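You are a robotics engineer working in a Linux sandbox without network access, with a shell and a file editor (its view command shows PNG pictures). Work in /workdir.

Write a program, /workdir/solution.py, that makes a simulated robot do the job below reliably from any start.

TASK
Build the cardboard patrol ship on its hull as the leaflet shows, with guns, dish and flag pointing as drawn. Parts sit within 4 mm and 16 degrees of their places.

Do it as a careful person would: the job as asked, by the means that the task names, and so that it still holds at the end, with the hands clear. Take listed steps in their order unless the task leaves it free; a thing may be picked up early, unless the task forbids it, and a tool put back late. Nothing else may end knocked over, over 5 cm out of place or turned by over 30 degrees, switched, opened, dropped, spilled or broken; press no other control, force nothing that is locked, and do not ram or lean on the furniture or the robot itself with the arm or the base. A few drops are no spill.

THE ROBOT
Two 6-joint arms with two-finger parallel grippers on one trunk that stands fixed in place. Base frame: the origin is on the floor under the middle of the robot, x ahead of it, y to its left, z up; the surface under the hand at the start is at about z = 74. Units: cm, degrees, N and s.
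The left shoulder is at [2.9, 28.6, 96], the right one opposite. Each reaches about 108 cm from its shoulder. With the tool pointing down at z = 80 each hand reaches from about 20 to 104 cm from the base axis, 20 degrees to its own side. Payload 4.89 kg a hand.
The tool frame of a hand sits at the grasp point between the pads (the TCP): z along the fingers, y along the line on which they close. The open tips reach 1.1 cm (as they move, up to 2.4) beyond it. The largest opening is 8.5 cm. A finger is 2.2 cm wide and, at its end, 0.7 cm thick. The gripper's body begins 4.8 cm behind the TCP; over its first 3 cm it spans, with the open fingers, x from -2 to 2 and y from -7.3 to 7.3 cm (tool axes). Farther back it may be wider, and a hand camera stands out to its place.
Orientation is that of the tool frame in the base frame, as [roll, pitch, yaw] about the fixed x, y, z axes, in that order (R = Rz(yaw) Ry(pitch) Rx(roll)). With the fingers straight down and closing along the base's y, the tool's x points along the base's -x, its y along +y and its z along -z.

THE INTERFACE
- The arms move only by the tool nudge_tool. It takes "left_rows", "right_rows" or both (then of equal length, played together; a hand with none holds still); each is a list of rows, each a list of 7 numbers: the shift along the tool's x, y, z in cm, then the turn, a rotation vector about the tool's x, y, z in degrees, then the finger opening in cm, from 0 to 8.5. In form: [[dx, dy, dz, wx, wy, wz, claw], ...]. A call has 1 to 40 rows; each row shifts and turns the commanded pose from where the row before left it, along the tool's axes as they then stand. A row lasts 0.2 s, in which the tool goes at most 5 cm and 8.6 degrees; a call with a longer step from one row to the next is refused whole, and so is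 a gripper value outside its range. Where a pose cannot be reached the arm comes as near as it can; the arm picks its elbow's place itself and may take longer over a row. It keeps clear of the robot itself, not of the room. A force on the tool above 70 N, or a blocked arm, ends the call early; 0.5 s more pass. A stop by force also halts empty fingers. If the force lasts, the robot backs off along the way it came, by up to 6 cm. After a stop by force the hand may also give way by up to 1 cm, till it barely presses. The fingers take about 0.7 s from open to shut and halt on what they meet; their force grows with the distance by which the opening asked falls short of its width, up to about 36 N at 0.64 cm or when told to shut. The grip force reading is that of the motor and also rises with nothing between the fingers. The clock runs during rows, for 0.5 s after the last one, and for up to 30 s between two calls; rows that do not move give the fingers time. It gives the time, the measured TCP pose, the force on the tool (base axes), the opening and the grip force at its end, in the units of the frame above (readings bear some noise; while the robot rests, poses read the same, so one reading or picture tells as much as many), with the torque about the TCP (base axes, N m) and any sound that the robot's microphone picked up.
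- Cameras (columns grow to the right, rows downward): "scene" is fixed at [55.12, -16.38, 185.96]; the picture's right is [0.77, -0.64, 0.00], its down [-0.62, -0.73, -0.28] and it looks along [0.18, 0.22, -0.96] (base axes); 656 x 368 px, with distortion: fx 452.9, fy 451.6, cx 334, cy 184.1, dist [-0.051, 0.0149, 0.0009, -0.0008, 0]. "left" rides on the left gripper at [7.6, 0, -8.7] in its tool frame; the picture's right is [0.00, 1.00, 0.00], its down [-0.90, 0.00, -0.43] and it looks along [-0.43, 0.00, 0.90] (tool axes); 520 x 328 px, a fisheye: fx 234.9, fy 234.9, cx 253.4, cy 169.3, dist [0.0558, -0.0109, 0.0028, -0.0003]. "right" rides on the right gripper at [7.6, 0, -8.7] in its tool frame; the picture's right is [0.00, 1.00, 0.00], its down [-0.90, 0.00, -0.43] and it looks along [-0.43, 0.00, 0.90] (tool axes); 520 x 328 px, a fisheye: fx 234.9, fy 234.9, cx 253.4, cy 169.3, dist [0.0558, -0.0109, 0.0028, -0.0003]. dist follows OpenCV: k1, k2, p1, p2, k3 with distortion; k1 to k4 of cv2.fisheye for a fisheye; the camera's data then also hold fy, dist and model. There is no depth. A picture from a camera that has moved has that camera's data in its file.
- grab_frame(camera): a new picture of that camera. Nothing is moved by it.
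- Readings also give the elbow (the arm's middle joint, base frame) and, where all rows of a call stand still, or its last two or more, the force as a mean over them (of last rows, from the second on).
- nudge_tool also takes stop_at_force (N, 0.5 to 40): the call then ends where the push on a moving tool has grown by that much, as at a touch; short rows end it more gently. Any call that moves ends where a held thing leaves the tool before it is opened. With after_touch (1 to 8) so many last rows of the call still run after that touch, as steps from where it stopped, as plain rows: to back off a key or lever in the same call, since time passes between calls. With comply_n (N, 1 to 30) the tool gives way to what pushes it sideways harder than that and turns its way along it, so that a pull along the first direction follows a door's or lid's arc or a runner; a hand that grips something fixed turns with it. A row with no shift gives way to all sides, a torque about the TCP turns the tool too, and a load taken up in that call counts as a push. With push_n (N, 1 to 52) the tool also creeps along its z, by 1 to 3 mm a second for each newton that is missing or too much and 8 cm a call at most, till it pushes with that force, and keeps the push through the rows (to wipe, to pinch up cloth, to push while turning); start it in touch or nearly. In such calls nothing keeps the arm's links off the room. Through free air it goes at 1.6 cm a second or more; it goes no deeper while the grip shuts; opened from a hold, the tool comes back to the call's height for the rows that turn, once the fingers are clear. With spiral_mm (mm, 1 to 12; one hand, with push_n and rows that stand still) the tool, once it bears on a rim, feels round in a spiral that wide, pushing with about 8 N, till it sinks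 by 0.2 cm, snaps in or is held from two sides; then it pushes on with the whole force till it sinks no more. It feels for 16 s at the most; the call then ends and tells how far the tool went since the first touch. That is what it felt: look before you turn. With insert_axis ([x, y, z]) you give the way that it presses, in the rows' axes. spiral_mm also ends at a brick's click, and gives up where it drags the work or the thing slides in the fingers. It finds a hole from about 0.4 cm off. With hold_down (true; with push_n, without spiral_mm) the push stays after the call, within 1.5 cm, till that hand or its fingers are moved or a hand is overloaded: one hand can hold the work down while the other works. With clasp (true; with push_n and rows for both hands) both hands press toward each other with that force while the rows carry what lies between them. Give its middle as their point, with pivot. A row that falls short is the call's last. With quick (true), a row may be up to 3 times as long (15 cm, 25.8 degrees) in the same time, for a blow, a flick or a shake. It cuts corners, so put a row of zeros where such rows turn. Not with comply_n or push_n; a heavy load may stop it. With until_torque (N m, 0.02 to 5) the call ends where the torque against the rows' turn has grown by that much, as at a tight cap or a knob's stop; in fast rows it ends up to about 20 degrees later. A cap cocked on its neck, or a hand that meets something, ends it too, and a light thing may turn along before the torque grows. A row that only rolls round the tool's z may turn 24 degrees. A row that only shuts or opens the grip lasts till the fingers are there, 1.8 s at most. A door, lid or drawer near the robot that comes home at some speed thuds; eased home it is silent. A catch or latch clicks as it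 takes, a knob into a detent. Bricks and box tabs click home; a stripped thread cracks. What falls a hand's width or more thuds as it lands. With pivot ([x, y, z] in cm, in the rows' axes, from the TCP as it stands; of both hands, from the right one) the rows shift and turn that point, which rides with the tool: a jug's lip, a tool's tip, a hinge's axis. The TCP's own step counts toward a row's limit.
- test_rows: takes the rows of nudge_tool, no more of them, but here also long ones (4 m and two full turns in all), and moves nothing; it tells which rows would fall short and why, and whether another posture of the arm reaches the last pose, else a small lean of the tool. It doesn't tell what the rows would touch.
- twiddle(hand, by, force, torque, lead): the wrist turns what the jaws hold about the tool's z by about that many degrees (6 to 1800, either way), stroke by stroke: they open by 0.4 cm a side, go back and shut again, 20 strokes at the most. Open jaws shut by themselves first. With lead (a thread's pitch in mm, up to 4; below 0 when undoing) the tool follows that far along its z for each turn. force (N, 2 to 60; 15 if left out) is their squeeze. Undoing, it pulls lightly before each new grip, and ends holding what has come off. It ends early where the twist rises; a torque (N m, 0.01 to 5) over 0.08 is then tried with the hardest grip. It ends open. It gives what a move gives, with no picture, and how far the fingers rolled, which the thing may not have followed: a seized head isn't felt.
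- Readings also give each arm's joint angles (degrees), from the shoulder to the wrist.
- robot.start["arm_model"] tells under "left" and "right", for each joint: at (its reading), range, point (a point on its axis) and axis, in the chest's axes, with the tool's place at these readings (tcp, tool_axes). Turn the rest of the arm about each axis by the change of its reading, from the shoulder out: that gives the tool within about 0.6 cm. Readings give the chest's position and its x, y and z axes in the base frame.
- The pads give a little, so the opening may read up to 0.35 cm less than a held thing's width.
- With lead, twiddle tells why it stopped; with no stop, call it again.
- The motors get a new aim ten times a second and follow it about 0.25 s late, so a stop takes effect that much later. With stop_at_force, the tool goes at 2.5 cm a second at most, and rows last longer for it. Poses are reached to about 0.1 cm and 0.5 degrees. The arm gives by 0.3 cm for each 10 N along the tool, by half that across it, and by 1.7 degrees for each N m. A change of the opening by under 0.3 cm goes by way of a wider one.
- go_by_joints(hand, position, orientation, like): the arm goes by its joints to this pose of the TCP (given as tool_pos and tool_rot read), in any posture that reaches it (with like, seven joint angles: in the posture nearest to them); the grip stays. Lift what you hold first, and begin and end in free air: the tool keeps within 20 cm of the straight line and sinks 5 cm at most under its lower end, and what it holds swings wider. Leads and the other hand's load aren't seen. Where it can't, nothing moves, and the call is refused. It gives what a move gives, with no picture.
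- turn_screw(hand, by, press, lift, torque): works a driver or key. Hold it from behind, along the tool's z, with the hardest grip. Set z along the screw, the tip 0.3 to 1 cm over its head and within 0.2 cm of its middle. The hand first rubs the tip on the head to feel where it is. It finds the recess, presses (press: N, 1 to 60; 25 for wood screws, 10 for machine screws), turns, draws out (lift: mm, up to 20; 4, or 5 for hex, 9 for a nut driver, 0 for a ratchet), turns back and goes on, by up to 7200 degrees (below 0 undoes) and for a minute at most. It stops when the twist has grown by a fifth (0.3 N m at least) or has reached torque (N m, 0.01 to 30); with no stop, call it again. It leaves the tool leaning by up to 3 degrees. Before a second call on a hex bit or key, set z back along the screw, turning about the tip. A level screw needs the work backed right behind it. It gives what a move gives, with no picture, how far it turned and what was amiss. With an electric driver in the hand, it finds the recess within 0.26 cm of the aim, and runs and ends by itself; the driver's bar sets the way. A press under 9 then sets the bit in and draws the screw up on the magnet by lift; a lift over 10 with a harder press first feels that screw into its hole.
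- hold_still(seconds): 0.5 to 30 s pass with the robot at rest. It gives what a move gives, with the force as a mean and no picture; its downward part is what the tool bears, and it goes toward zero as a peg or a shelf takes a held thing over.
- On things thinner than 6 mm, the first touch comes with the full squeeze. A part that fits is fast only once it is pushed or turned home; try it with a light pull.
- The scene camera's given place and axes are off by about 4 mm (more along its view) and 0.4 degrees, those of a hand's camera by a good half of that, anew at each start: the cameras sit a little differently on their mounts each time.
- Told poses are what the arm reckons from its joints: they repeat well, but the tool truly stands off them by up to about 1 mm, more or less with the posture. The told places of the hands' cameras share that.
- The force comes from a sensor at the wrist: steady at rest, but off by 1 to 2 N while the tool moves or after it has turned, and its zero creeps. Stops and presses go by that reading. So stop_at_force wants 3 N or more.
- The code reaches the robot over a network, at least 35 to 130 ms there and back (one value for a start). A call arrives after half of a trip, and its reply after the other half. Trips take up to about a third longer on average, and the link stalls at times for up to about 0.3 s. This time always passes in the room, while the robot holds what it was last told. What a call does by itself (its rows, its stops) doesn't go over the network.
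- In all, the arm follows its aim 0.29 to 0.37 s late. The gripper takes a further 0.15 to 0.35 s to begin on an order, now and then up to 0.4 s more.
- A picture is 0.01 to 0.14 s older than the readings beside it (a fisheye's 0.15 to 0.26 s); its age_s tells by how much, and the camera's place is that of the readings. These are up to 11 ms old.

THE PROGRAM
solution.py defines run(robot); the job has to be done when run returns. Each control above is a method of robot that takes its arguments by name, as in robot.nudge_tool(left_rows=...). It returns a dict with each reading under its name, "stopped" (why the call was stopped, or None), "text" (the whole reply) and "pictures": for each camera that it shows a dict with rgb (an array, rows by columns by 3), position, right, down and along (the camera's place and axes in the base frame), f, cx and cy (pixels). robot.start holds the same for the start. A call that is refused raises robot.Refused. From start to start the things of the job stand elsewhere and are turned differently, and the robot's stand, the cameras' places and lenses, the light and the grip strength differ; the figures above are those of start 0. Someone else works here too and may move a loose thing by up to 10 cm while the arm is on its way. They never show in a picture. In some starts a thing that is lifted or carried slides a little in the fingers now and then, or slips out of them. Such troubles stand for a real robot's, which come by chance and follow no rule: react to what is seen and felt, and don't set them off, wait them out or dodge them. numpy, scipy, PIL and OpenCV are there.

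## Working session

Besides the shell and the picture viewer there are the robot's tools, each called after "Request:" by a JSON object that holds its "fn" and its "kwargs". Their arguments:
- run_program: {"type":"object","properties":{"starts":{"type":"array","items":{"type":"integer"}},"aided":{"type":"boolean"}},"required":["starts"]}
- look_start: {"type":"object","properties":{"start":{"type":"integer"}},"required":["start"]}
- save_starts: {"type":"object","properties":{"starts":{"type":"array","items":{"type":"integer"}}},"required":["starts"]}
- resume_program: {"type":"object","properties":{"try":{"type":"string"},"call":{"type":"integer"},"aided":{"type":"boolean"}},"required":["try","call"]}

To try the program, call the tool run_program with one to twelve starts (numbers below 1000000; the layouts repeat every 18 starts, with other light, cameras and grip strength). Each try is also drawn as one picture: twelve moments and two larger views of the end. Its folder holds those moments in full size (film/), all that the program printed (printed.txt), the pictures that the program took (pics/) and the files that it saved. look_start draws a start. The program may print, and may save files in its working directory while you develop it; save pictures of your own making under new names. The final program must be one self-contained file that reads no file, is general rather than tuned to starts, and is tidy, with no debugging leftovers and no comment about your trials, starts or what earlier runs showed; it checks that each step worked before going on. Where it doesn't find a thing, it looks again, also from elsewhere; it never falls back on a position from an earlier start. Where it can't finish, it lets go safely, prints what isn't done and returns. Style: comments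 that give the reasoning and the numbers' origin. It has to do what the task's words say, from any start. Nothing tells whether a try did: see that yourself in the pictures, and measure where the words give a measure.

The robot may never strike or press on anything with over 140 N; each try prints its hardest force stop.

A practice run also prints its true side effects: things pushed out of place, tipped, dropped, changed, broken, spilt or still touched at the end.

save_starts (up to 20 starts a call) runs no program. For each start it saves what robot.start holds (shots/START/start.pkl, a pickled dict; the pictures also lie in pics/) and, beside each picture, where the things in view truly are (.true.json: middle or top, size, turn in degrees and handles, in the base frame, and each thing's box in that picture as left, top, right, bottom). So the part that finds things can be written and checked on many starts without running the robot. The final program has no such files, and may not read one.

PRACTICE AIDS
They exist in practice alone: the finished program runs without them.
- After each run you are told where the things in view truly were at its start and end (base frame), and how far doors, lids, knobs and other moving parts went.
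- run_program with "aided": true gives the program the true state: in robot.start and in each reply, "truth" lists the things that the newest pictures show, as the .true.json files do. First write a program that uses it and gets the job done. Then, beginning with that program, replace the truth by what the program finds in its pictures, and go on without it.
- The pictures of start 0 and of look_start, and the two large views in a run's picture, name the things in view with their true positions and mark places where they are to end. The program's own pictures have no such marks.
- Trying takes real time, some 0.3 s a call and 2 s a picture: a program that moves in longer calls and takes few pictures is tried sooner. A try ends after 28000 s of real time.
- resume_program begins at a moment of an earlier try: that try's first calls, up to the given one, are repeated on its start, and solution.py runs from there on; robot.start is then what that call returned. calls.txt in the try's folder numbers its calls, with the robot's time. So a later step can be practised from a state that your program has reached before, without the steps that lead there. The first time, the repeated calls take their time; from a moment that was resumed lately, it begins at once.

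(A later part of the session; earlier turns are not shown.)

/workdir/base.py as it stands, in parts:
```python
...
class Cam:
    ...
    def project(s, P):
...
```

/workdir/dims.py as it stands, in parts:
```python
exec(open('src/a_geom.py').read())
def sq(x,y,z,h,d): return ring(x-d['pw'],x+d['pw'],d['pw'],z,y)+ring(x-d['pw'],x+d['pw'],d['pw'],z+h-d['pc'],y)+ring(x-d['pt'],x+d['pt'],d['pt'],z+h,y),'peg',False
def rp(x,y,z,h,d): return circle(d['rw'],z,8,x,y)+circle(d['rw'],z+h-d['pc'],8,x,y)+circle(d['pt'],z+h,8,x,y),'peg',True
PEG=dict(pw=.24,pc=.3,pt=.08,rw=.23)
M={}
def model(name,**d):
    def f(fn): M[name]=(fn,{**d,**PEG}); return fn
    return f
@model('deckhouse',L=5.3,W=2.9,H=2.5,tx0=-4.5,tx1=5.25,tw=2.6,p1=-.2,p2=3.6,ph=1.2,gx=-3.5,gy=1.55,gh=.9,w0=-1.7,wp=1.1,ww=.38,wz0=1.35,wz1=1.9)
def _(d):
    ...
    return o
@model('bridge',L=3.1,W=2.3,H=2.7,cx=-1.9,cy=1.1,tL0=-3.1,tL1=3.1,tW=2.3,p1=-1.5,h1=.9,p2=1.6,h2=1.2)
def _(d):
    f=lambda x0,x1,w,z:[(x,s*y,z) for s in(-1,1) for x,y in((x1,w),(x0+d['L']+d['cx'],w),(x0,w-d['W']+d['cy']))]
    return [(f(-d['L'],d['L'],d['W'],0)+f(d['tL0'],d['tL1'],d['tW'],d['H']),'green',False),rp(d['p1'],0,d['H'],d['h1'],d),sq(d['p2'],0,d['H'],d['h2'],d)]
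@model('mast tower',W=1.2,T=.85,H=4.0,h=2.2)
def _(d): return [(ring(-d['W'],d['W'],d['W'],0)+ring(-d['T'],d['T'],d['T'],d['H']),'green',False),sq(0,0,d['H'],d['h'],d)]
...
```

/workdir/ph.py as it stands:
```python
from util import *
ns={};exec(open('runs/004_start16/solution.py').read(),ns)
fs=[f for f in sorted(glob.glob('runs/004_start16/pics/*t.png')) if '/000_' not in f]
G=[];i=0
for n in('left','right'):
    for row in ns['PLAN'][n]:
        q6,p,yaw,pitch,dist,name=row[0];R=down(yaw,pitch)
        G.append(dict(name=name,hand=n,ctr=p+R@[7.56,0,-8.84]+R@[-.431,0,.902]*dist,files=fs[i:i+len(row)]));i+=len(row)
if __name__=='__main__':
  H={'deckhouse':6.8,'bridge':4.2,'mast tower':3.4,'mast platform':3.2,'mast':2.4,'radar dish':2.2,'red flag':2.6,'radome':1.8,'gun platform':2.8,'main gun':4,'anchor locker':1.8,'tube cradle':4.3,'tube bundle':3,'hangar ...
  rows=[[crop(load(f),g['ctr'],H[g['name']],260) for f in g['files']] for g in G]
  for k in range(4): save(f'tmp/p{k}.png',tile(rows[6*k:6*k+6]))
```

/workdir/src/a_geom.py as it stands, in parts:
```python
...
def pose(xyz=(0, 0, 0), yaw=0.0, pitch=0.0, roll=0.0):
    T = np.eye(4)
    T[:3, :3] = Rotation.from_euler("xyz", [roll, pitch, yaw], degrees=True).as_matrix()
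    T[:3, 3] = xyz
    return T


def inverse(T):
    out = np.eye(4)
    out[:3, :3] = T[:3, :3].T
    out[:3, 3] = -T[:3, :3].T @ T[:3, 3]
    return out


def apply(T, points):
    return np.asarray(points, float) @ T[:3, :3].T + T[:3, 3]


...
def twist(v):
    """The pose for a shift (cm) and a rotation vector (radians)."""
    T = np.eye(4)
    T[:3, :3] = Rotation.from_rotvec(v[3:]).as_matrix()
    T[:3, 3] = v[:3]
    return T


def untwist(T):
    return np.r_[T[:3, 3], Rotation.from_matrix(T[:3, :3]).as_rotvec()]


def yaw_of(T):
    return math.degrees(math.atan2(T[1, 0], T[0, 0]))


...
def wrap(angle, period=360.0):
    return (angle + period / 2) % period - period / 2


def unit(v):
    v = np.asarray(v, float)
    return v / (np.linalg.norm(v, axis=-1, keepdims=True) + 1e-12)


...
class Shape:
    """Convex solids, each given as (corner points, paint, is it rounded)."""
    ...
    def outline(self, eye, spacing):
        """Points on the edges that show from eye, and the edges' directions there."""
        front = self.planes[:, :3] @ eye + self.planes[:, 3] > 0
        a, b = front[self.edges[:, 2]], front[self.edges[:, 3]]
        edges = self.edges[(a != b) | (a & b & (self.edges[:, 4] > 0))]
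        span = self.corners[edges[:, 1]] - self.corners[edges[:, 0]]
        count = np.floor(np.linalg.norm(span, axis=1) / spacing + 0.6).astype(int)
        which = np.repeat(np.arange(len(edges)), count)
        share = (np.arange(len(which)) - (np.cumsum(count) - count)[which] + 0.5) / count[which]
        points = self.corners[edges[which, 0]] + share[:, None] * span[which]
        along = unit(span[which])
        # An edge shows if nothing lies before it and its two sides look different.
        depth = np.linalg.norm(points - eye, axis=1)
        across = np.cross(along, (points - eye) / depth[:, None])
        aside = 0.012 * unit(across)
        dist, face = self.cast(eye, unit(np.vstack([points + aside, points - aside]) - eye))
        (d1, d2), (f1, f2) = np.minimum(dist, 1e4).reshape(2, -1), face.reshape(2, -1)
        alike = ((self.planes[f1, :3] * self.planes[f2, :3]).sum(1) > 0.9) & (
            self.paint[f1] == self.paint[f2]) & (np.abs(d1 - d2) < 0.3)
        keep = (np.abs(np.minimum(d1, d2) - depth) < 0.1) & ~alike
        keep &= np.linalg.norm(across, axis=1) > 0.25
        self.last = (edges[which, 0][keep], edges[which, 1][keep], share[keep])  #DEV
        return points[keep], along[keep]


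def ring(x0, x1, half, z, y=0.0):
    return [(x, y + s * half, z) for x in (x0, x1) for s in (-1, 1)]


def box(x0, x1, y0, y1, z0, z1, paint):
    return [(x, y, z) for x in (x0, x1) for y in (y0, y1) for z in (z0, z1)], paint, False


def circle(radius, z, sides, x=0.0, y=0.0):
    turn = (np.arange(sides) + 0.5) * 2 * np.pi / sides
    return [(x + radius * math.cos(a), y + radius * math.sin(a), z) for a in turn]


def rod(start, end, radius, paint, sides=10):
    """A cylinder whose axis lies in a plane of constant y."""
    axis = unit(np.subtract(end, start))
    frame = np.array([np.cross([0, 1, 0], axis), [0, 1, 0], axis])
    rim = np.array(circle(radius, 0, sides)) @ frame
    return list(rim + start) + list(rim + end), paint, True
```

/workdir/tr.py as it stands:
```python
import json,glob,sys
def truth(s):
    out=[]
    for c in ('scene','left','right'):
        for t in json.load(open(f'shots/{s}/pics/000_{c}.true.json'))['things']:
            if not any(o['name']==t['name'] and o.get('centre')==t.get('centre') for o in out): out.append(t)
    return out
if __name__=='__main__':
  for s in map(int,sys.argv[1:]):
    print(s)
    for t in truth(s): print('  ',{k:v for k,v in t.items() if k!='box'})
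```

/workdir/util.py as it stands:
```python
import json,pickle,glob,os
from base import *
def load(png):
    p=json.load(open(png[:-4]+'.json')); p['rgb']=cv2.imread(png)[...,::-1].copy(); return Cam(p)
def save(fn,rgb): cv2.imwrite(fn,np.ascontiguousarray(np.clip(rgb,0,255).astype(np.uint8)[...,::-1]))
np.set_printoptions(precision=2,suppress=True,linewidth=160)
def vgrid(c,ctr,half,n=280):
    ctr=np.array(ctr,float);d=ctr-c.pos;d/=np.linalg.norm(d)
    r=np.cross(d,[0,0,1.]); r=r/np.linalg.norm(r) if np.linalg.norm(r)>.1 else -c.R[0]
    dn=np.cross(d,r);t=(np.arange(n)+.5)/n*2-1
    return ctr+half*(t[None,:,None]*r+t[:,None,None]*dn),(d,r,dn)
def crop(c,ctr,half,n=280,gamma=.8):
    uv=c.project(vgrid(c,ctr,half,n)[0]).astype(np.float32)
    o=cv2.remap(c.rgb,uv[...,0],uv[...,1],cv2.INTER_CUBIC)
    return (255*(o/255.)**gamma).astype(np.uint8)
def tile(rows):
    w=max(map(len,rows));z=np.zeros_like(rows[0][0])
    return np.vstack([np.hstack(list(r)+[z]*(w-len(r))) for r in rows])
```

View /workdir/tmp/a.png

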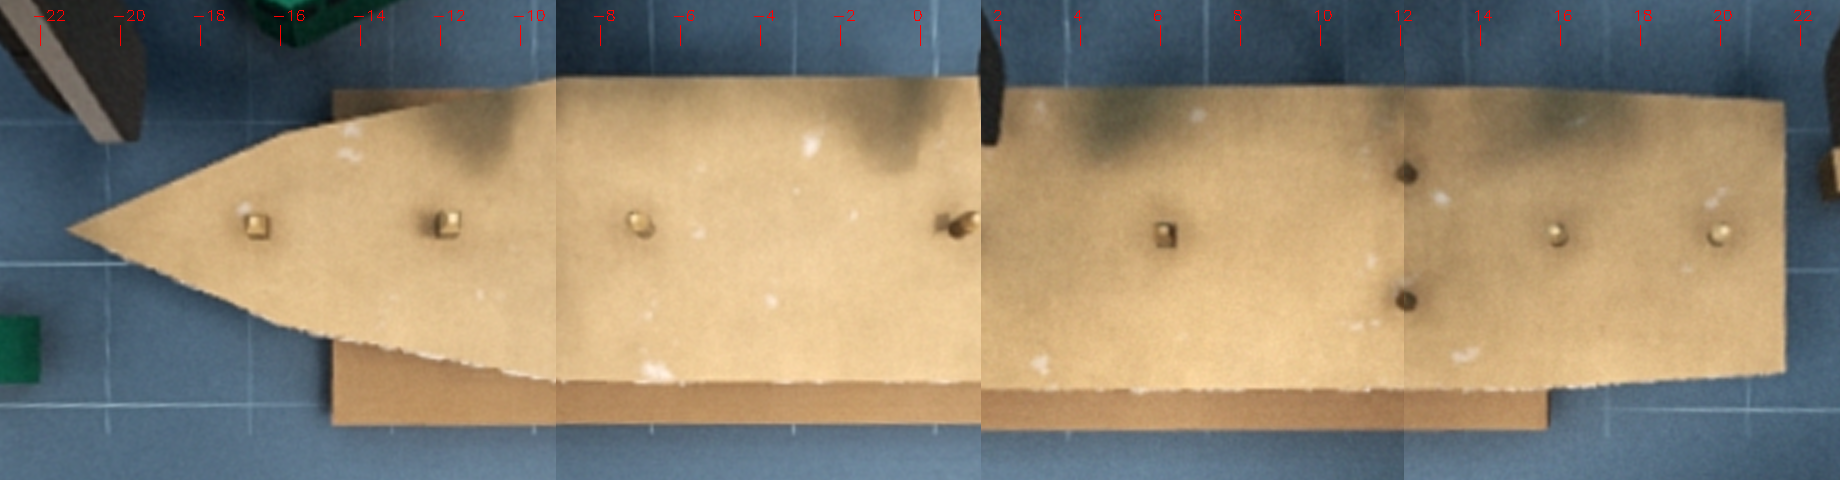

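```bash
cd /workdir; cat >> dims.py <<'E'
@model('hull',L=21.5,D=6.1,a1=-16,w1=2.4,a2=-9,W=3.8,a3=13,w4=3.4,B0=-15,B1=15,BW=5.5,BH=1.2,th=.3,x1=-16.7,x2=-11.9,x3=-7,x4=.8,x5=6.05,x6=12.1,y6=1.6,x7=15.85,x8=19.85,h1=.9,h2=1.2,h3=1.2,h5=.8,h6=1.2,h7=.8)
def _(d):
    D=d['D'];o=[(-d['L'],.01),(d['a1'],d['w1']),(d['a2'],d['W']),(d['a3'],d['W']),(d['L'],d['w4'])]
    return [([(x,s*y,z) for x,y in o for s in(-1,1) for z in(D-d['th'],D)],'card',False),box(d['B0'],d['B1'],-d['BW'],d['BW'],0,d['BH'],'card'),
      sq(d['x1'],0,D,d['h1'],d),sq(d['x2'],0,D,d['h2'],d),rp(d['x3'],0,D,d['h3'],d),rp(d['x4'],0,D,d['h3'],d),sq(d['x5'],0,D,d['h5'],d),rp(d['x6'],d['y6'],D,d['h6'],d),rp(d['x6'],-d['y6'],D,d['h6'],d),rp(d['x7'],0,D,d['h7'],d),rp(d['x8'],0,D,d['h7'],d)]
E
cat > fitdims.py <<'E'
from ph import *
from dims import *
from tr import truth
import sys,copy
T=truth(16)
objs=[]
gy=iter([-66,-172,42])
for g in G:
    if g['name']=='hull':
        if objs and any(o['name']=='hull' for o in objs): next(o for o in objs if o['name']=='hull')['views']+=[(g['hand'],load(f)) for f in g['files']];continue
        p=[58.5,-2,-90]
    elif g['name']=='helipad': p=[78.8,-16.4,-89]
    elif g['name']=='gun':
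        y=next(gy)
        if y==-172: continue
        p=[65.85,-32.3,116] if y==-66 else [47.45,-1.4,-137]
    else:
        t=min(T,key=lambda t:np.linalg.norm(t['centre']-g['ctr']));off={'main gun':2.2,'red flag':-.55,'radar dish':.1}.get(g['name'],0);a=math.radians(t['yaw'])
        p=[t['centre'][0]+off*math.cos(a),t['centre'][1]+off*math.sin(a),t['yaw']]
    objs.append(dict(name=g['name'],p=np.array(p,float),views=[(g['hand'],load(f)) for f in g['files']]))
st=dict(mount={'left':np.zeros(6),'right':np.zeros(6)},tz=74.0,P=[o['p'] for o in objs],D={k:dict(v[1]) for k,v in M.items()})
if os.path.exists('tmp/dims.pkl') and 'new' not in sys.argv:
    old=pickle.load(open('tmp/dims.pkl','rb'))
    for k in st['D']:
        if k not in sys.argv: st['D'][k].update({a:b for a,b in old['D'][k].items() if a in st['D'][k]})
    st.update({k:old[k] for k in('mount','tz','P')})
def cor(h,c):
    c=copy.copy(c);X=twist(st['mount'][h]);c.pos=c.pos+c.R.T@X[:3,3];c.R=X[:3,:3].T@c.R;return c
def measure(c,uv,n,sig):
    s=np.arange(-24,25)*.25*max(.6,sig/2.5);t=np.stack([-n[:,1],n[:,0]],1)
    if not hasattr(c,'im'): c.im=cv2.GaussianBlur(c.rgb.astype(np.float32),(0,0),.5)
    f=lambda q:cv2.remap(c.im,q.astype(np.float32),None,cv2.INTER_CUBIC)
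    q=uv[:,None]+s[:,None]*n[:,None]
    g=sum(f(q+.5*n[:,None]+k*t[:,None])-f(q-.5*n[:,None]+k*t[:,None]) for k in(-.7,.7))/2
    g=np.linalg.norm(g,axis=2)
    pk=np.zeros_like(g);pk[:,1:-1]=(g[:,1:-1]>=g[:,2:])&(g[:,1:-1]>g[:,:-2])
    w=pk*g**2/(g**2+100)*np.exp(-s**2/2/sig**2)
    i=w.argmax(1).clip(1,len(s)-2);r=np.arange(len(i));a,b,cc=g[r,i-1],g[r,i],g[r,i+1]
    return s[i]+(s[1]-s[0])*np.clip(.5*(a-cc)/(a-2*b+cc-1e-9),-1,1),w[r,i]
def fing(uv): return (uv[:,1]>195)&(abs(uv[:,0]-252)>68)|(uv[:,1]>295)|(uv[:,1]<4)|(np.hypot(*(uv-[253,169]).T)>235)
def step(sig,usedims):
    idx={};ix=lambda k:idx.setdefault(k,len(idx));blocks=[];rms={}
    for oi,o in enumerate(objs):
        fn,_=M[o['name']];d=st['D'][o['name']];sh=Shape(fn(d));p=st['P'][oi];X=pose([p[0],p[1],st['tz']],p[2])
        keys=list(d) if usedims else []
        dC=[(np.vstack([s[0] for s in fn({**d,k:d[k]+1e-4})])-sh.corners)/1e-4 for k in keys]
        for h,c0 in o['views']:
            if not hasattr(c0,'im'): c0.im=cv2.GaussianBlur(c0.rgb.astype(np.float32),(0,0),.5)
            c=cor(h,c0);pts,al=sh.outline(apply(inverse(X),c.pos),.12);i,j,t=sh.last
            W=apply(X,pts);uv=c.project(W);ok=~fing(uv)&(np.linalg.norm(W-c.pos,axis=1)<22);W,uv,al,i,j,t=W[ok],uv[ok],al[ok],i[ok],j[ok],t[ok]
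            Jp=np.stack([c.project(W+e*1e-3)-uv for e in np.eye(3)],2)/1e-3
            tg=unit(np.einsum('nij,nj->ni',Jp,al@X[:3,:3].T));n=np.stack([-tg[:,1],tg[:,0]],1)
            r,w=measure(c,uv,n,sig);g=np.einsum('ni,nij->nj',n,Jp)
            gc=g@c.R.T;qc=(W-c.pos)@c.R.T
            cols=[g[:,0],g[:,1],np.cross(W-X[:3,3],g)[:,2]*np.pi/180,g[:,2],*(-gc.T),*(-np.cross(qc,gc).T)]
            ids=[ix((oi,k)) for k in range(3)]+[ix('tz')]+[ix((h,k)) for k in range(6)]
            gl=g@X[:3,:3]
            for k,D in zip(keys,dC): cols.append(((D[i]*(1-t[:,None])+D[j]*t[:,None])*gl).sum(1));ids.append(ix(('peg',k) if k in PEG else (o['name'],k)))
            blocks.append((ids,np.array(cols).T,r,w));rms.setdefault(o['name'],[]).append((np.sqrt((w*r*r).sum()/w.sum()),w.mean()))
    H=np.eye(len(idx))*300;b=np.zeros(len(idx))
    for k,v in idx.items():
        if k!='tz' and isinstance(k[0],int) and k[1]==2: H[v,v]=.1
    for ids,J,r,w in blocks: H[np.ix_(ids,ids)]+=J.T@(J*w[:,None]);b[ids]+=J.T@(w*r)
    x=np.linalg.solve(H,b)*1.3
    for k,v in idx.items():
        if k=='tz': st['tz']+=x[v]
        elif isinstance(k[0],int): st['P'][k[0]][k[1]]+=x[v]
        elif k[0] in('left','right'): st['mount'][k[0]][k[1]]+=x[v]
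        elif k[0]=='peg':
            for d in st['D'].values(): d[k[1]]+=x[v]
        else: st['D'][k[0]][k[1]]+=x[v]
    return rms
if __name__=='__main__':
  for sig,u in ([(5,0)]*4+[(3,0)]*3+[(4,1)]*3 if 'new' in sys.argv else [])+[(2.5,1)]*4+[(1.5,1)]*4+[(1,1)]*4: rms=step(sig,u)
  pickle.dump(st,open('tmp/dims.pkl','wb'))
  print({h:(m[:3],np.degrees(m[3:])) for h,m in st['mount'].items()},st['tz'])
  for k,d in st['D'].items(): print(k,np.mean(rms[k],0),' '.join(f'{a}={b:.2f}' for a,b in d.items() if a not in PEG or k=='hull'))
  ims=[]
  for oi,o in enumerate(objs):
    sh=Shape(M[o['name']][0](st['D'][o['name']]));p=st['P'][oi];X=pose([p[0],p[1],st['tz']],p[2])
    if o['name']=='hull':continue
    for vi in ({'hangar':(1,6),'mast platform':(1,)}.get(o['name'],(1,))):
      h,c=o['views'][vi];c=cor(h,c);ctr=apply(X,sh.middle);half=sh.radius*1.05;n=260
      im=crop(c,ctr,half,n).copy();d,r,dn=vgrid(c,ctr,half,n)[1]
      W=apply(X,sh.outline(apply(inverse(X),c.pos),half/25)[0])-c.pos;W=W/(W@d)[:,None]*np.linalg.norm(ctr-c.pos)
      for u,v in zip((W@r/half+1)*n/2-.5,(W@dn/half+1)*n/2-.5): cv2.circle(im,(int(round(u)),int(round(v))),1,(255,0,255),-1)
      ims.append(im)
  save('tmp/a.png',tile([ims[k:k+6] for k in range(0,len(ims),6)]))
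E
time python3 fitdims.py new
```

```text
{'left': (array([ 0.06, -0.11, -0.05]), array([0.1 , 0.16, 0.21])), 'right': (array([ 0.13,  0.12, -0.02]), array([0.38, 0.19, 0.4 ]))} 74.08485891962752
deckhouse [0.41 0.73] L=5.33 W=2.92 H=2.38 tx0=-4.71 tx1=5.34 tw=2.92 p1=0.21 p2=3.83 ph=1.26 gx=-3.60 gy=1.70 gh=0.99 w0=-1.66 wp=1.11 ww=0.39 wz0=1.56 wz1=2.40
bridge [0.42 0.73] L=3.11 W=2.32 H=2.56 cx=-2.21 cy=1.16 tL0=-3.12 tL1=3.11 tW=2.32 p1=-1.51 h1=1.02 p2=1.70 h2=1.33
mast tower [0.39 0.75] W=1.21 T=0.90 H=3.98 h=2.21
gun platform [0.41 0.74] L=1.91 W=1.51 H=2.20 t0=-1.51 t1=1.51 tw=1.31 px=0.00 h=0.99
main gun [0.45 0.71] R=1.37 R1=1.36 H1=1.18 R2=0.71 H=1.89 bz0=1.00 bx=-5.63 bz1=1.71 br=0.20
tube cradle [0.35 0.8 ] L=2.71 W=2.91 H=1.50 F=1.02 s0=0.75 s1=2.26 sw=2.56
tube bundle [0.53 0.73] L=2.53 a=0.35 r=0.31 z0=0.33 z1=1.09
mast platform [0.41 0.71] L=2.49 W=1.51 H=0.96 px=-1.51 h=1.03 hx=0.90 hw=0.26
mast [0.46 0.74] W=0.70 H=3.17 h=0.99
radar dish [0.45 0.69] L=0.65 W=0.70 H=2.57 R=1.31 z=1.87 x0=-0.81 x1=-0.62
red flag [0.49 0.77] W=0.65 H=1.48 r=0.09 top=4.35 fx=1.69 f0=3.09 f1=4.28
radome [0.35 0.78] R=0.91 H1=1.16 H=2.17
anchor locker [0.33 0.78] L=0.90 W=0.91 H=1.46
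hangar [0.36 0.84] L=2.01 W=2.91 H=2.58 t0=-1.01 t1=2.01 tw=2.90 px=0.60 py=1.69 h=0.99 dw=1.13 d0=0.33 d1=1.97
helipad [0.36 0.79] L=3.50 W=2.90 H=1.18 a=0.58 b=1.01 c=1.31 e=0.21
gun [0.47 0.76] L=0.72 W=0.71 H=1.46 bz0=1.01 bx=-2.98 bz1=1.11 br=0.13
hull [0.52 0.76] L=21.50 D=5.97 a1=-15.96 w1=2.43 a2=-9.01 W=3.82 a3=14.83 w4=3.41 B0=-14.99 B1=15.00 BW=5.50 BH=1.35 th=0.01 x1=-16.61 x2=-11.99 x3=-6.99 x4=0.83 x5=5.99 x6=11.99 y6=1.59 x7=15.78 x8=19.79 h1=1.01 h2=1.31 h3=1.25 h5=0.99 h6=1.25 h7=0.78 pw=0.25 pc=0.28 pt=0.09 rw=0.25
real	0m20.442s
user	0m34.192s
sys	0m1.014s
```

View /workdir/tmp/a.png

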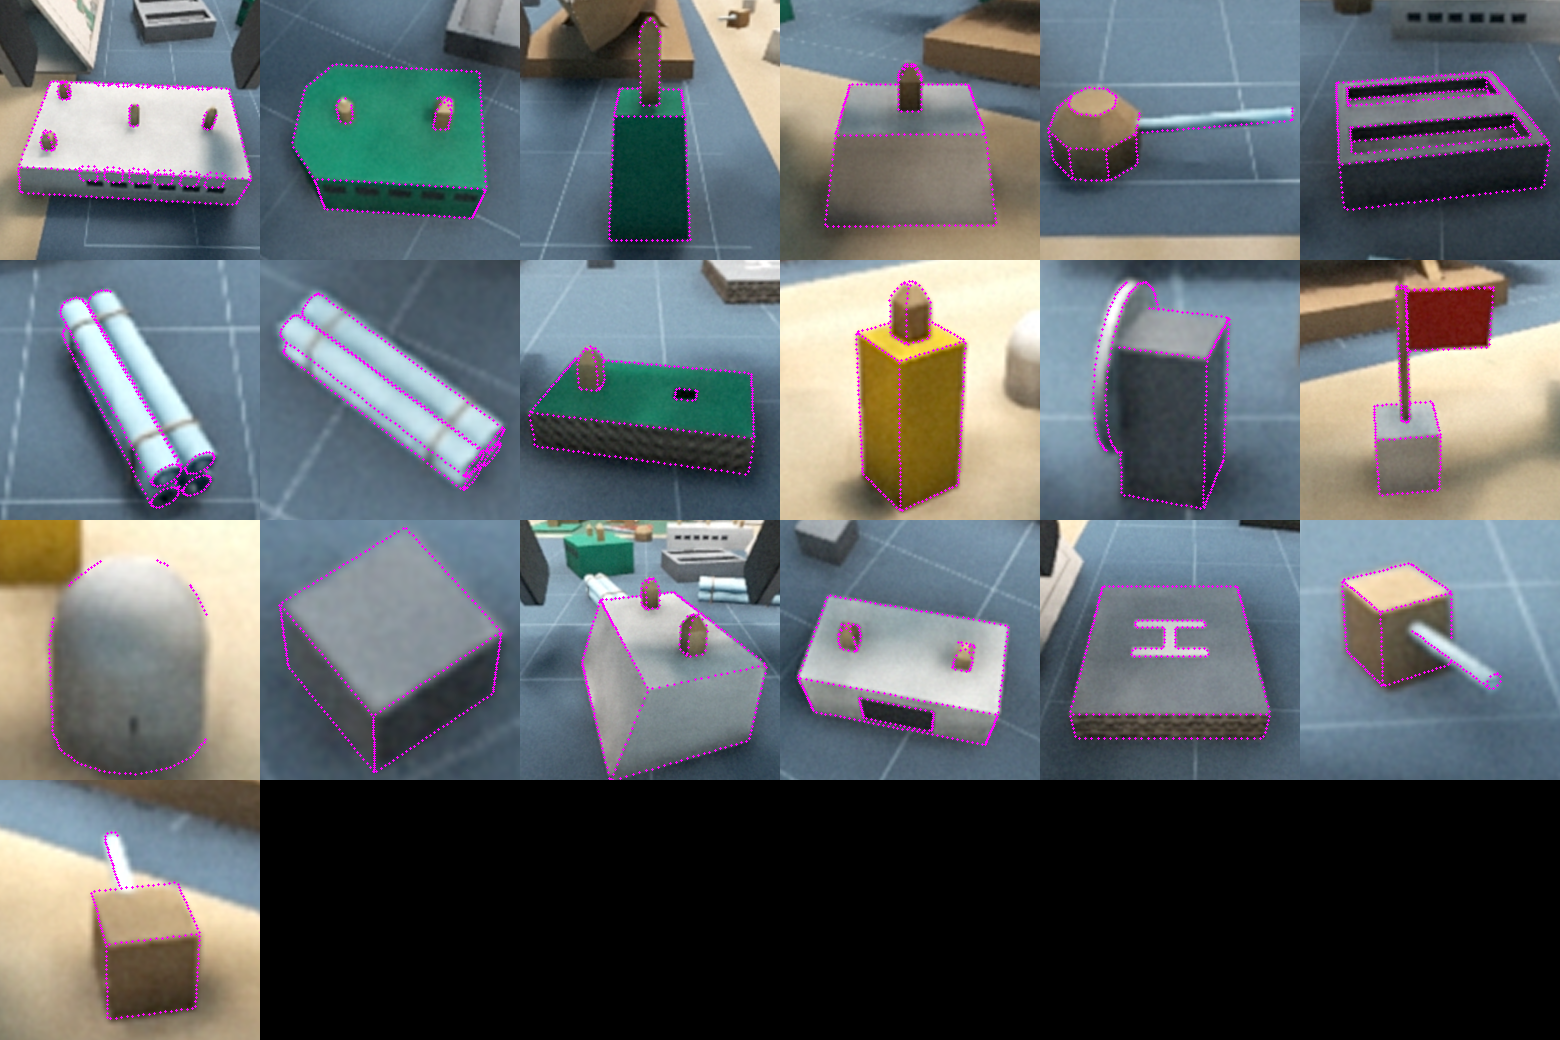

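```bash
cd /workdir; cp src/a_geom.py geom0.py; sed -i 's#src/a_geom.py#geom0.py#' dims.py
python3 - <<'E'
import re
s=open('dims.py').read()
s=s.replace("L=5.3,W=2.9,H=2.5,tx0=-4.5,tx1=5.25,tw=2.6,p1=-.2,p2=3.6,ph=1.2,gx=-3.5,gy=1.55,gh=.9,w0=-1.7,wp=1.1,ww=.38,wz0=1.35,wz1=1.9","L=5.3,W=2.9,H=2.4,tx0=-4.7,tx1=5.3,tw=2.9,p1=.2,p2=3.8,ph=1.3,gx=-3.6,gy=1.7,gh=1,w0=-1.65,wp=1.1,ww=.38,wz0=1.1,wz1=1.6")
s=s.replace("H=2.7,cx=-1.9,cy=1.1,tL0=-3.1,tL1=3.1,tW=2.3,p1=-1.5,h1=.9,p2=1.6,h2=1.2","H=2.6,cx=-2.2,cy=1.15,tL0=-3.1,tL1=3.1,tW=2.3,p1=-1.5,h1=1,p2=1.7,h2=1.3,w0=-1.6,wp=1.0,ww=.36,wz0=1.6,wz1=2.15")
s=s.replace("sq(d['p2'],0,d['H'],d['h2'],d)]\n","sq(d['p2'],0,d['H'],d['h2'],d)]+[box(d['w0']+k*d['wp']-d['ww'],d['w0']+k*d['wp']+d['ww'],-d['W']-.015,d['W']+.015,d['wz0'],d['wz1'],'dark') for k in range(5)]\n")
open('dims.py','w').write(s)
s=open('src/a_geom.py').read()
a=s.index("        count = np.floor(np.linalg.norm(span");b=s.index("        along = unit(span[which])")
s=s[:a]+'''        length = np.linalg.norm(span, axis=1)
        ends = np.cumsum(length)
        run = np.arange(spacing / 2, ends[-1], spacing)
        which = np.searchsorted(ends, run)
        share = 1 - (ends[which] - run) / length[which]
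        points = self.corners[edges[which, 0]] + share[:, None] * span[which]
'''+s[b:]
s=s.replace("keep = (np.abs(np.minimum(d1, d2) - depth) < 0.1) & ~alike","keep = (np.abs(np.minimum(d1, d2) - depth) < 0.2) & ~alike\n        keep &= self.distance(points) > -0.004")
s=re.sub(r".*#DEV\n","",s)
open('src/a_geom.py','w').write(s)
E
python3 fitdims.py deckhouse bridge | sed -n 2,3p
cat > src/c_view.py <<'E'


# ---------------------------------------------------------------------------
# Pictures
# ---------------------------------------------------------------------------


class View:
    """A hand camera's picture, with the hand as it stood."""

    def __init__(self, picture, hand):
        self.hand, self.tool = hand, hand.tool.copy()
        self.fingers = Thing("fingers", gripper(hand.opening, 0.12), self.tool)
        axes = np.array([picture["right"], picture["down"], picture["along"]], float).T
        self.told = pose(picture["position"])
        self.told[:3, :3] = Rotation.from_matrix(axes).as_matrix()
        self.focal = np.array([picture["f"], picture.get("fy", picture["f"])], float)
        self.centre = np.array([picture["cx"], picture["cy"]], float)
        self.lens = np.r_[np.array(picture["dist"], float)[3::-1], 1.0]
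        self.rgb = cv2.GaussianBlur(np.asarray(picture["rgb"], np.float32), (0, 0), 0.6)

    @property
    def camera(self):
        return self.told @ twist(self.hand.mount_error)

    @property
    def eye(self):
        return self.camera[:3, 3]

    def project(self, points):
        q = apply(inverse(self.camera), points)
        r = np.hypot(q[..., 0], q[..., 1]) + 1e-12
        angle = np.minimum(np.arctan2(r, q[..., 2]), 1.6)
        scale = angle * np.polyval(self.lens, angle * angle) / r
        return q[..., :2] * scale[..., None] * self.focal + self.centre

    def rays(self, pixels):
        flat = (np.asarray(pixels, float) - self.centre) / self.focal
        r = np.linalg.norm(flat, axis=-1, keepdims=True) + 1e-12
        angle = r
        for _ in range(6):
            angle = r / np.polyval(self.lens, angle * angle)
        local = np.concatenate([flat * np.sin(angle) / r, np.cos(angle)], -1)
        return local @ self.camera[:3, :3].T

    def inside(self, pixels):
        """Within the frame and within the lens's circle, which ends near 1.1 rad."""
        rows, columns = self.rgb.shape[:2]
        u, v = pixels[..., 0], pixels[..., 1]
        lit = np.hypot(u - self.centre[0], v - self.centre[1]) < 1.06 * self.focal[0]
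        return lit & (u > 3) & (u < columns - 4) & (v > 3) & (v < rows - 4)

    def sees(self, points, others):
        """Which points lie in the picture, hidden neither by the fingers nor by others."""
        eye = self.eye
        rays, depth = unit(points - eye), np.linalg.norm(points - eye, axis=1)
        seen = self.inside(self.project(points))
        for other in [self.fingers, *others]:
            seen &= other.cast(eye, rays)[0] > depth - 0.15
        return seen

    def sample(self, pixels):
        grid = np.asarray(pixels, np.float32)
        grid = grid if grid.ndim == 3 else grid[None]
        out = cv2.remap(self.rgb, grid, None, cv2.INTER_CUBIC, borderMode=cv2.BORDER_REPLICATE)
        return out.reshape(np.shape(pixels)[:-1] + (3,))
E
cat > src/b_kit.py <<'E'


class Thing:
    """A shape at a pose."""

    def __init__(self, name, shape, T):
        self.name, self.shape, self.T = name, shape, T

    @property
    def middle(self):
        return apply(self.T, self.shape.middle)

    def cast(self, eye, rays):
        return self.shape.cast(apply(inverse(self.T), eye), rays @ self.T[:3, :3])

    def distance(self, points):
        return self.shape.distance(apply(inverse(self.T), points))


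# ---------------------------------------------------------------------------
# The kit. All sizes were measured in close pictures of the parts. Each part's
# origin lies in its underside; as mounted, x points aft and z up.
# ---------------------------------------------------------------------------

DECK = 6.0          # the deck's height over the table


def square_peg(x, y, z, height):
    return (ring(x - 0.25, x + 0.25, 0.25, z, y)
            + ring(x - 0.25, x + 0.25, 0.25, z + height - 0.3, y)
            + ring(x - 0.08, x + 0.08, 0.08, z + height, y)), "peg", False


def round_peg(x, y, z, height):
    return (circle(0.255, z, 8, x, y) + circle(0.255, z + height - 0.3, 8, x, y)
            + circle(0.08, z + height, 8, x, y)), "peg", True


def slab(half_outline, z0, z1, paint):
    return [(x, s * y, z) for x, y in half_outline for s in (-1, 1) for z in (z0, z1)], paint, False


SHAPES = {name: Shape(solids) for name, solids in {
    "hull": [
        slab([(-21.5, 0.01), (-16, 2.4), (-9, 3.8), (15, 3.8), (21.5, 3.4)], 5.97, DECK, "deck"),
        (ring(-15, 20.5, 2.0, 5.6) + ring(-9, 15, 3.4, 5.6) + ring(-13, 19, 0.8, 2.5), "hidden", True),
        box(-15, 15, -5.5, 5.5, 0, 1.35, "card"),
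        square_peg(-16.6, 0, DECK, 1.0), square_peg(-12, 0, DECK, 1.3),
        round_peg(-7, 0, DECK, 1.3), round_peg(0.8, 0, DECK, 1.3), square_peg(6, 0, DECK, 1.0),
        round_peg(12, 1.6, DECK, 1.3), round_peg(12, -1.6, DECK, 1.3),
        round_peg(15.8, 0, DECK, 0.8), round_peg(19.8, 0, DECK, 0.8)],
    "anchor locker": [box(-0.9, 0.9, -0.9, 0.9, 0, 1.5, "grey")],
    "gun platform": [
        (ring(-1.9, 1.9, 1.5, 0) + ring(-1.5, 1.5, 1.3, 2.2), "white", False),
        square_peg(0, 0, 2.2, 1.0)],
    "deckhouse": [
        (ring(-5.3, 5.3, 2.9, 0) + ring(-4.7, 5.3, 2.9, 2.4), "white", False),
        round_peg(0.2, 0, 2.4, 1.3), round_peg(3.8, 0, 2.4, 1.3),
        square_peg(-3.6, 1.7, 2.4, 1.0), square_peg(-3.6, -1.7, 2.4, 1.0),
        *[box(x - 0.4, x + 0.4, -2.91, 2.91, 1.25, 1.75, "dark")
          for x in -1.8 + 1.2 * np.arange(6)]],
    "tube cradle": [
        box(-2.7, 2.7, -2.9, 2.9, 0, 1.0, "grey"), box(-0.75, 0.75, -2.55, 2.55, 1.0, 1.5, "grey"),
        *[box(2.25 * s, 2.7 * s, -2.55, 2.55, 1.0, 1.5, "grey") for s in (-1, 1)],
        *[box(-2.7, 2.7, 2.55 * s, 2.9 * s, 1.0, 1.5, "grey") for s in (-1, 1)]],
    "tube bundle": [
        ([(x + u, y, z + v) for u, v, _ in circle(0.35, 0, 12) for y in (-2.5, 2.5)
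          for x in (-0.34, 0.34) for z in (0.34, 1.06)], "blue", True)],
    "helipad": [
        box(-3.5, 3.5, -2.9, 2.9, 0, 1.2, "grey"), box(-0.6, 0.6, -0.2, 0.2, 1.0, 1.21, "white"),
        *[box(0.6 * s, 1.0 * s, -1.3, 1.3, 1.0, 1.21, "white") for s in (-1, 1)]],
    "hangar": [
        (ring(-2, 2, 2.9, 0) + ring(-1, 2, 2.9, 2.6), "white", False),
        square_peg(0.6, 1.7, 2.6, 1.0), square_peg(0.6, -1.7, 2.6, 1.0),
        box(1.8, 2.01, -1.1, 1.1, 0.35, 1.95, "dark")],
    "bridge": [
        slab([(-3.1, 1.15), (-2.2, 2.3), (3.1, 2.3)], 0, 2.6, "green"),
        round_peg(-1.5, 0, 2.6, 1.0), square_peg(1.7, 0, 2.6, 1.3)],
    "small gun": [
        box(-0.7, 0.7, -0.7, 0.7, 0, 1.5, "card"), rod((-0.6, 0, 1.02), (-3.0, 0, 1.12), 0.14, "blue")],
    "main gun": [
        (circle(1.35, 0, 8) + circle(1.35, 1.2, 8) + circle(0.7, 1.9, 8), "card", False),
        rod((-1, 0, 1.0), (-5.63, 0, 1.71), 0.2, "blue")],
    "radome": [
        (circle(0.9, 0, 16) + [p for a in (0, 0.35, 0.7, 1.05, 1.35)
                               for p in circle(0.9 * math.cos(a), 1.2 + math.sin(a), 16)],
         "white", True)],
    "mast tower": [
        (ring(-1.2, 1.2, 1.2, 0) + ring(-0.9, 0.9, 0.9, 4.0), "green", False),
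        square_peg(0, 0, 4.0, 2.2)],
    "mast platform": [
        box(-2.5, 2.5, -1.5, 1.5, 0, 1.0, "green"), square_peg(-1.5, 0, 1.0, 1.0),
        box(0.63, 1.17, -0.27, 0.27, -0.01, 1.01, "dark")],
    "radar dish": [
        box(-0.65, 0.65, -0.7, 0.7, 0, 2.6, "grey"),
        rod((-0.83, 0, 1.9), (-0.64, 0, 1.9), 1.31, "white", 20)],
    "mast": [box(-0.7, 0.7, -0.7, 0.7, 0, 3.2, "yellow"), square_peg(0, 0, 3.2, 1.0)],
    "red flag": [
        box(-0.65, 0.65, -0.65, 0.65, 0, 1.5, "white"), rod((0, 0, 1.5), (0, 0, 4.38), 0.09, "peg", 8),
        box(0.08, 1.7, -0.03, 0.03, 3.1, 4.3, "red")],
}.items()}


# ---------------------------------------------------------------------------
# The gripper, in its tool frame
# ---------------------------------------------------------------------------


def tip_reach(opening):
    """How far the tips stand beyond the TCP: they swing on 5.75 cm links, from 1.1 to 2.4."""
    return math.sqrt(5.75 ** 2 - (opening / 2 - 0.57) ** 2) - 3.3


def gripper_solids(opening, grow=0.0):
    tip, solids = tip_reach(opening), []
    # Sections of a finger: half its width, then (outward from its pad, back from its tip).
    sections = [(1.1, [(0, 0), (0.7, 0), (1.35, 1.9), (1.35, 3.8), (0, 3.8)]),
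                (1.4, [(0.3, 3.7), (1.4, 2.9), (3.1, 4.7), (3.1, 5.6), (0.3, 5.0)])]
    for side in (-1, 1):
        for half, section in sections:
            solids.append([(x, side * (opening / 2 + out), tip - back)
                           for out, back in section for x in (-half, half)])
        links = [(opening / 2 + 0.2, tip - 4.0), (opening / 2 + 3.1, tip - 5.0),
                 (min(6.8, 5.2 + opening / 4), -8.6 + (8.5 - opening) / 4), (0.7, -8.0), (3.5, -9.0)]
        solids.append([(x, side * y, z) for y, z in links for x in (-2, 2)])
    solids.append([(x, y, z) for y in (-3.8, 3.8) for x, z in
                   [(-2, -6.2), (2, -6.2), (-3.8, -7.5), (3.8, -7.5), (-3.8, -14), (3.8, -14)]])
    solids = [np.array(s) for s in solids]
    return [(s + grow * np.sign(s - s.mean(0)), "dark", False) for s in solids]


def gripper(opening, grow=0.0):
    return Shape(gripper_solids(opening, grow))
E
cat > src/f_arm.py <<'E'


# ---------------------------------------------------------------------------
# The arms
# ---------------------------------------------------------------------------

FINGERS_DOWN = np.diag([-1.0, 1.0, -1.0, 1.0])
WIDE = 8.5


def tool_pose(xyz, yaw=0.0, lean=(0.0, 0.0)):
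    """Fingers down, turned by yaw, then leant by a level rotation vector (degrees)."""
    return twist([*xyz, *np.radians(lean), 0.0]) @ pose(yaw=yaw) @ FINGERS_DOWN


def yaw_and_lean(T):
    """The inverse of tool_pose."""
    axis = np.cross([0, 0, -1], T[:3, 2])
    lean = unit(axis)[:2] * math.degrees(math.atan2(np.linalg.norm(axis), -T[2, 2]))
    return yaw_of(inverse(twist([0, 0, 0, *np.radians(lean), 0])) @ T @ FINGERS_DOWN), lean


class Hand:
    """One arm's readings, the error of its camera's mount, and its reach."""

    def __init__(self, name, start):
        self.name, self.side = name, 1 if name == "left" else -1
        self.mount_error = np.zeros(6)
        self.read(start)
        self.asked = min(self.opening, WIDE)
        model = start["arm_model"][name]
        point = np.array(model["point"], float) + start["chest position"]
        tcp = np.array(model["tcp"], float) + start["chest position"]
        hinge, along = np.array(model["axis"][1]), np.array(model["tool_axes"][2])
        self.base = point[0]
        self.length = (tcp - point[5]) @ along
        wrist = tcp - along * self.length
        self.offset = (wrist - self.base) @ hinge
        self.links = [np.linalg.norm(np.cross(b - a, hinge)) for a, b in
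                      ((point[1], point[3]), (point[3], point[4]), (point[4], wrist))]

    def read(self, reply):
        roll, pitch, yaw = reply[self.name + "_tool_rot"]
        self.tool = pose(reply[self.name + "_tool_pos"], yaw, pitch, roll)
        self.opening = reply[self.name + "_gripper_width"]
        self.force = np.array(reply.get(self.name + "_mean force",
                                        reply[self.name + "_contact_force"]), float)

    def posture(self, T):
        """The heading of the arm's plane and the elbow's bend (0: stretched or too far)."""
        wrist = T[:3, 3] - T[:3, 2] * self.length - self.base
        aside = np.clip(self.offset / math.hypot(*wrist[:2]), -1, 1)
        heading = math.atan2(wrist[1], wrist[0]) - math.asin(aside)
        hinge = [-math.sin(heading), math.cos(heading), 0]
        upper, fore, short = self.links
        span = np.linalg.norm(wrist - unit(np.cross(T[:3, 2], hinge)) * short)
        bend = (span ** 2 - upper ** 2 - fore ** 2) / (2 * upper * fore)
        return math.degrees(heading), math.degrees(math.acos(np.clip(bend, -1, 1)))

    def reaches(self, T, least_bend=14.0):
        """Well within the ranges of the elbow (2 to 164) and of the last joint (175)."""
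        heading, bend = self.posture(T)
        return least_bend < bend < 152 and abs(wrap(yaw_and_lean(T)[0] - heading)) < 166

    def path(self, start, goal, step, count=1):
        """Poses along a straight line, turning the way round that the last joint allows."""
        ends = []
        for T in (start, goal):
            yaw, lean = yaw_and_lean(T)
            heading = self.posture(T)[0]
            ends.append(np.r_[T[:3, 3], heading + wrap(yaw - heading), lean])
        change = ends[1] - ends[0]
        turn = abs(change[3]) + np.linalg.norm(change[4:])
        count = max(count, math.ceil(np.linalg.norm(change[:3]) / step), math.ceil(turn / 8.4))
        states = ends[0] + np.outer(np.arange(1, count + 1) / count, change)
        return [tool_pose(s[:3], s[3], s[4:]) for s in states]

    def rows(self, poses):
        rows, last = [], self.tool
        for T in poses:
            step = untwist(inverse(last) @ T)
            rows.append([float(v) for v in (*step[:3], *np.degrees(step[3:]), self.asked)])
            last = T
        return rows
E
cat > src/e0_mat.py <<'E'


def plane_grid(x0, x1, y0, y1, z, cell):
    x, y = np.meshgrid(np.arange(x0, x1, cell), np.arange(y0, y1, cell), indexing="ij")
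    return np.stack([x, y, np.full_like(x, z)], -1)


def find_mat(views, table):
    """The pose of the blue 35 x 70 cm cutting mat, or None."""
    cell = 0.5
    grid = plane_grid(10, 140, -80, 80, table, cell)
    votes, count = np.zeros((2,) + grid.shape[:2], np.float32)
    for view in views:
        seen = view.sees(grid.reshape(-1, 3), []).reshape(grid.shape[:2])
        r, g, b = np.moveaxis(view.sample(view.project(grid)), -1, 0)
        votes += seen & (b > 1.15 * r + 3) & (b > g)
        count += seen
    blue = (2 * votes - count) / (count + 0.5)
    best, found = 0.7, None
    around = plane_grid(-44, 44.1, -44, 44.1, 0, cell)
    for yaw in np.arange(-20, 20.1, 1.0):
        local = np.abs(apply(pose(yaw=-yaw), around))
        out = np.maximum(local[..., 0] - 17.5, local[..., 1] - 35)
        within, rim = out < 0, (out > 0) & (out < 2.5)
        score = cv2.filter2D(blue, -1, (within / within.sum() - rim / rim.sum()).astype(np.float32),
                             borderType=cv2.BORDER_CONSTANT)
        if score.max() > best:
            best, found = score.max(), pose(grid.reshape(-1, 3)[score.argmax()], yaw)
    print("mat", best)  #DEV
    return found
E
cat > exp1.py <<'E'

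def run(robot):
    import pickle
    H={n:Hand(n,robot.start) for n in('left','right')};log=[];views=[]
    def both(goals):
        n=max(len(H[k].path(H[k].tool,g,4.8)) for k,g in goals.items())
        rep=robot.nudge_tool(**{k+'_rows':H[k].rows(H[k].path(H[k].tool,g,4.8,n)+[g]*2) for k,g in goals.items()})
        for h in H.values(): h.read(rep)
        for k,g in goals.items():
            e=untwist(inverse(g)@H[k].tool)
            if rep['stopped'] or np.linalg.norm(e[:3])>.2: print(k,rep['stopped'],e.round(2),g[:3,3])
            p=robot.grab_frame(camera=k)['pictures'][k];log.append((k,p,{a:b for a,b in rep.items() if a!='pictures'}));views.append(View(p,H[k]))
    for y in (0,1):
        both({'left':tool_pose([62,14+22*y,114]),'right':tool_pose([62,-36+22*y,114])})
    mat=find_mat(views,74.0);print(mat[:3,3],yaw_of(mat))
    for i,x in enumerate((-35,-22.5,-10,2.5,15)):
        for y in (40,24,8)[::1 if i%2==0 else -1]:
            goals={}
            for k,yy in(('left',y),('right',y-48)):
                p=apply(mat,[x,yy,16]);p[0]=max(p[0],36)
                out=unit((p-H[k].base)*[1,1,0])
                goals[k]=next(T for T in (tool_pose(p-out*b,0,np.cross(out,[0,0,1])[:2]*min(15,2*b)) for b in range(30)) if H[k].reaches(T,25))
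            both(goals)
    pickle.dump((dict((a,b) for a,b in robot.start.items() if a!='pictures'),log),open('survey.pkl','wb'))
E
cat src/a_geom.py src/b_kit.py src/c_view.py src/e0_mat.py src/f_arm.py exp1.py > solution.py; python3 solution.py
```

```text
deckhouse [0.37 0.84] L=5.33 W=2.92 H=2.38 tx0=-4.71 tx1=5.34 tw=2.92 p1=0.21 p2=3.82 ph=1.29 gx=-3.60 gy=1.71 gh=1.01 w0=-1.59 wp=1.10 ww=0.54 wz0=1.09 wz1=1.56
bridge [0.47 0.67] L=3.11 W=2.31 H=2.56 cx=-2.21 cy=1.16 tL0=-3.12 tL1=3.11 tW=2.32 p1=-1.51 h1=1.04 p2=1.70 h2=1.35 w0=-1.70 wp=1.08 ww=0.40 wz0=1.54 wz1=2.17
```

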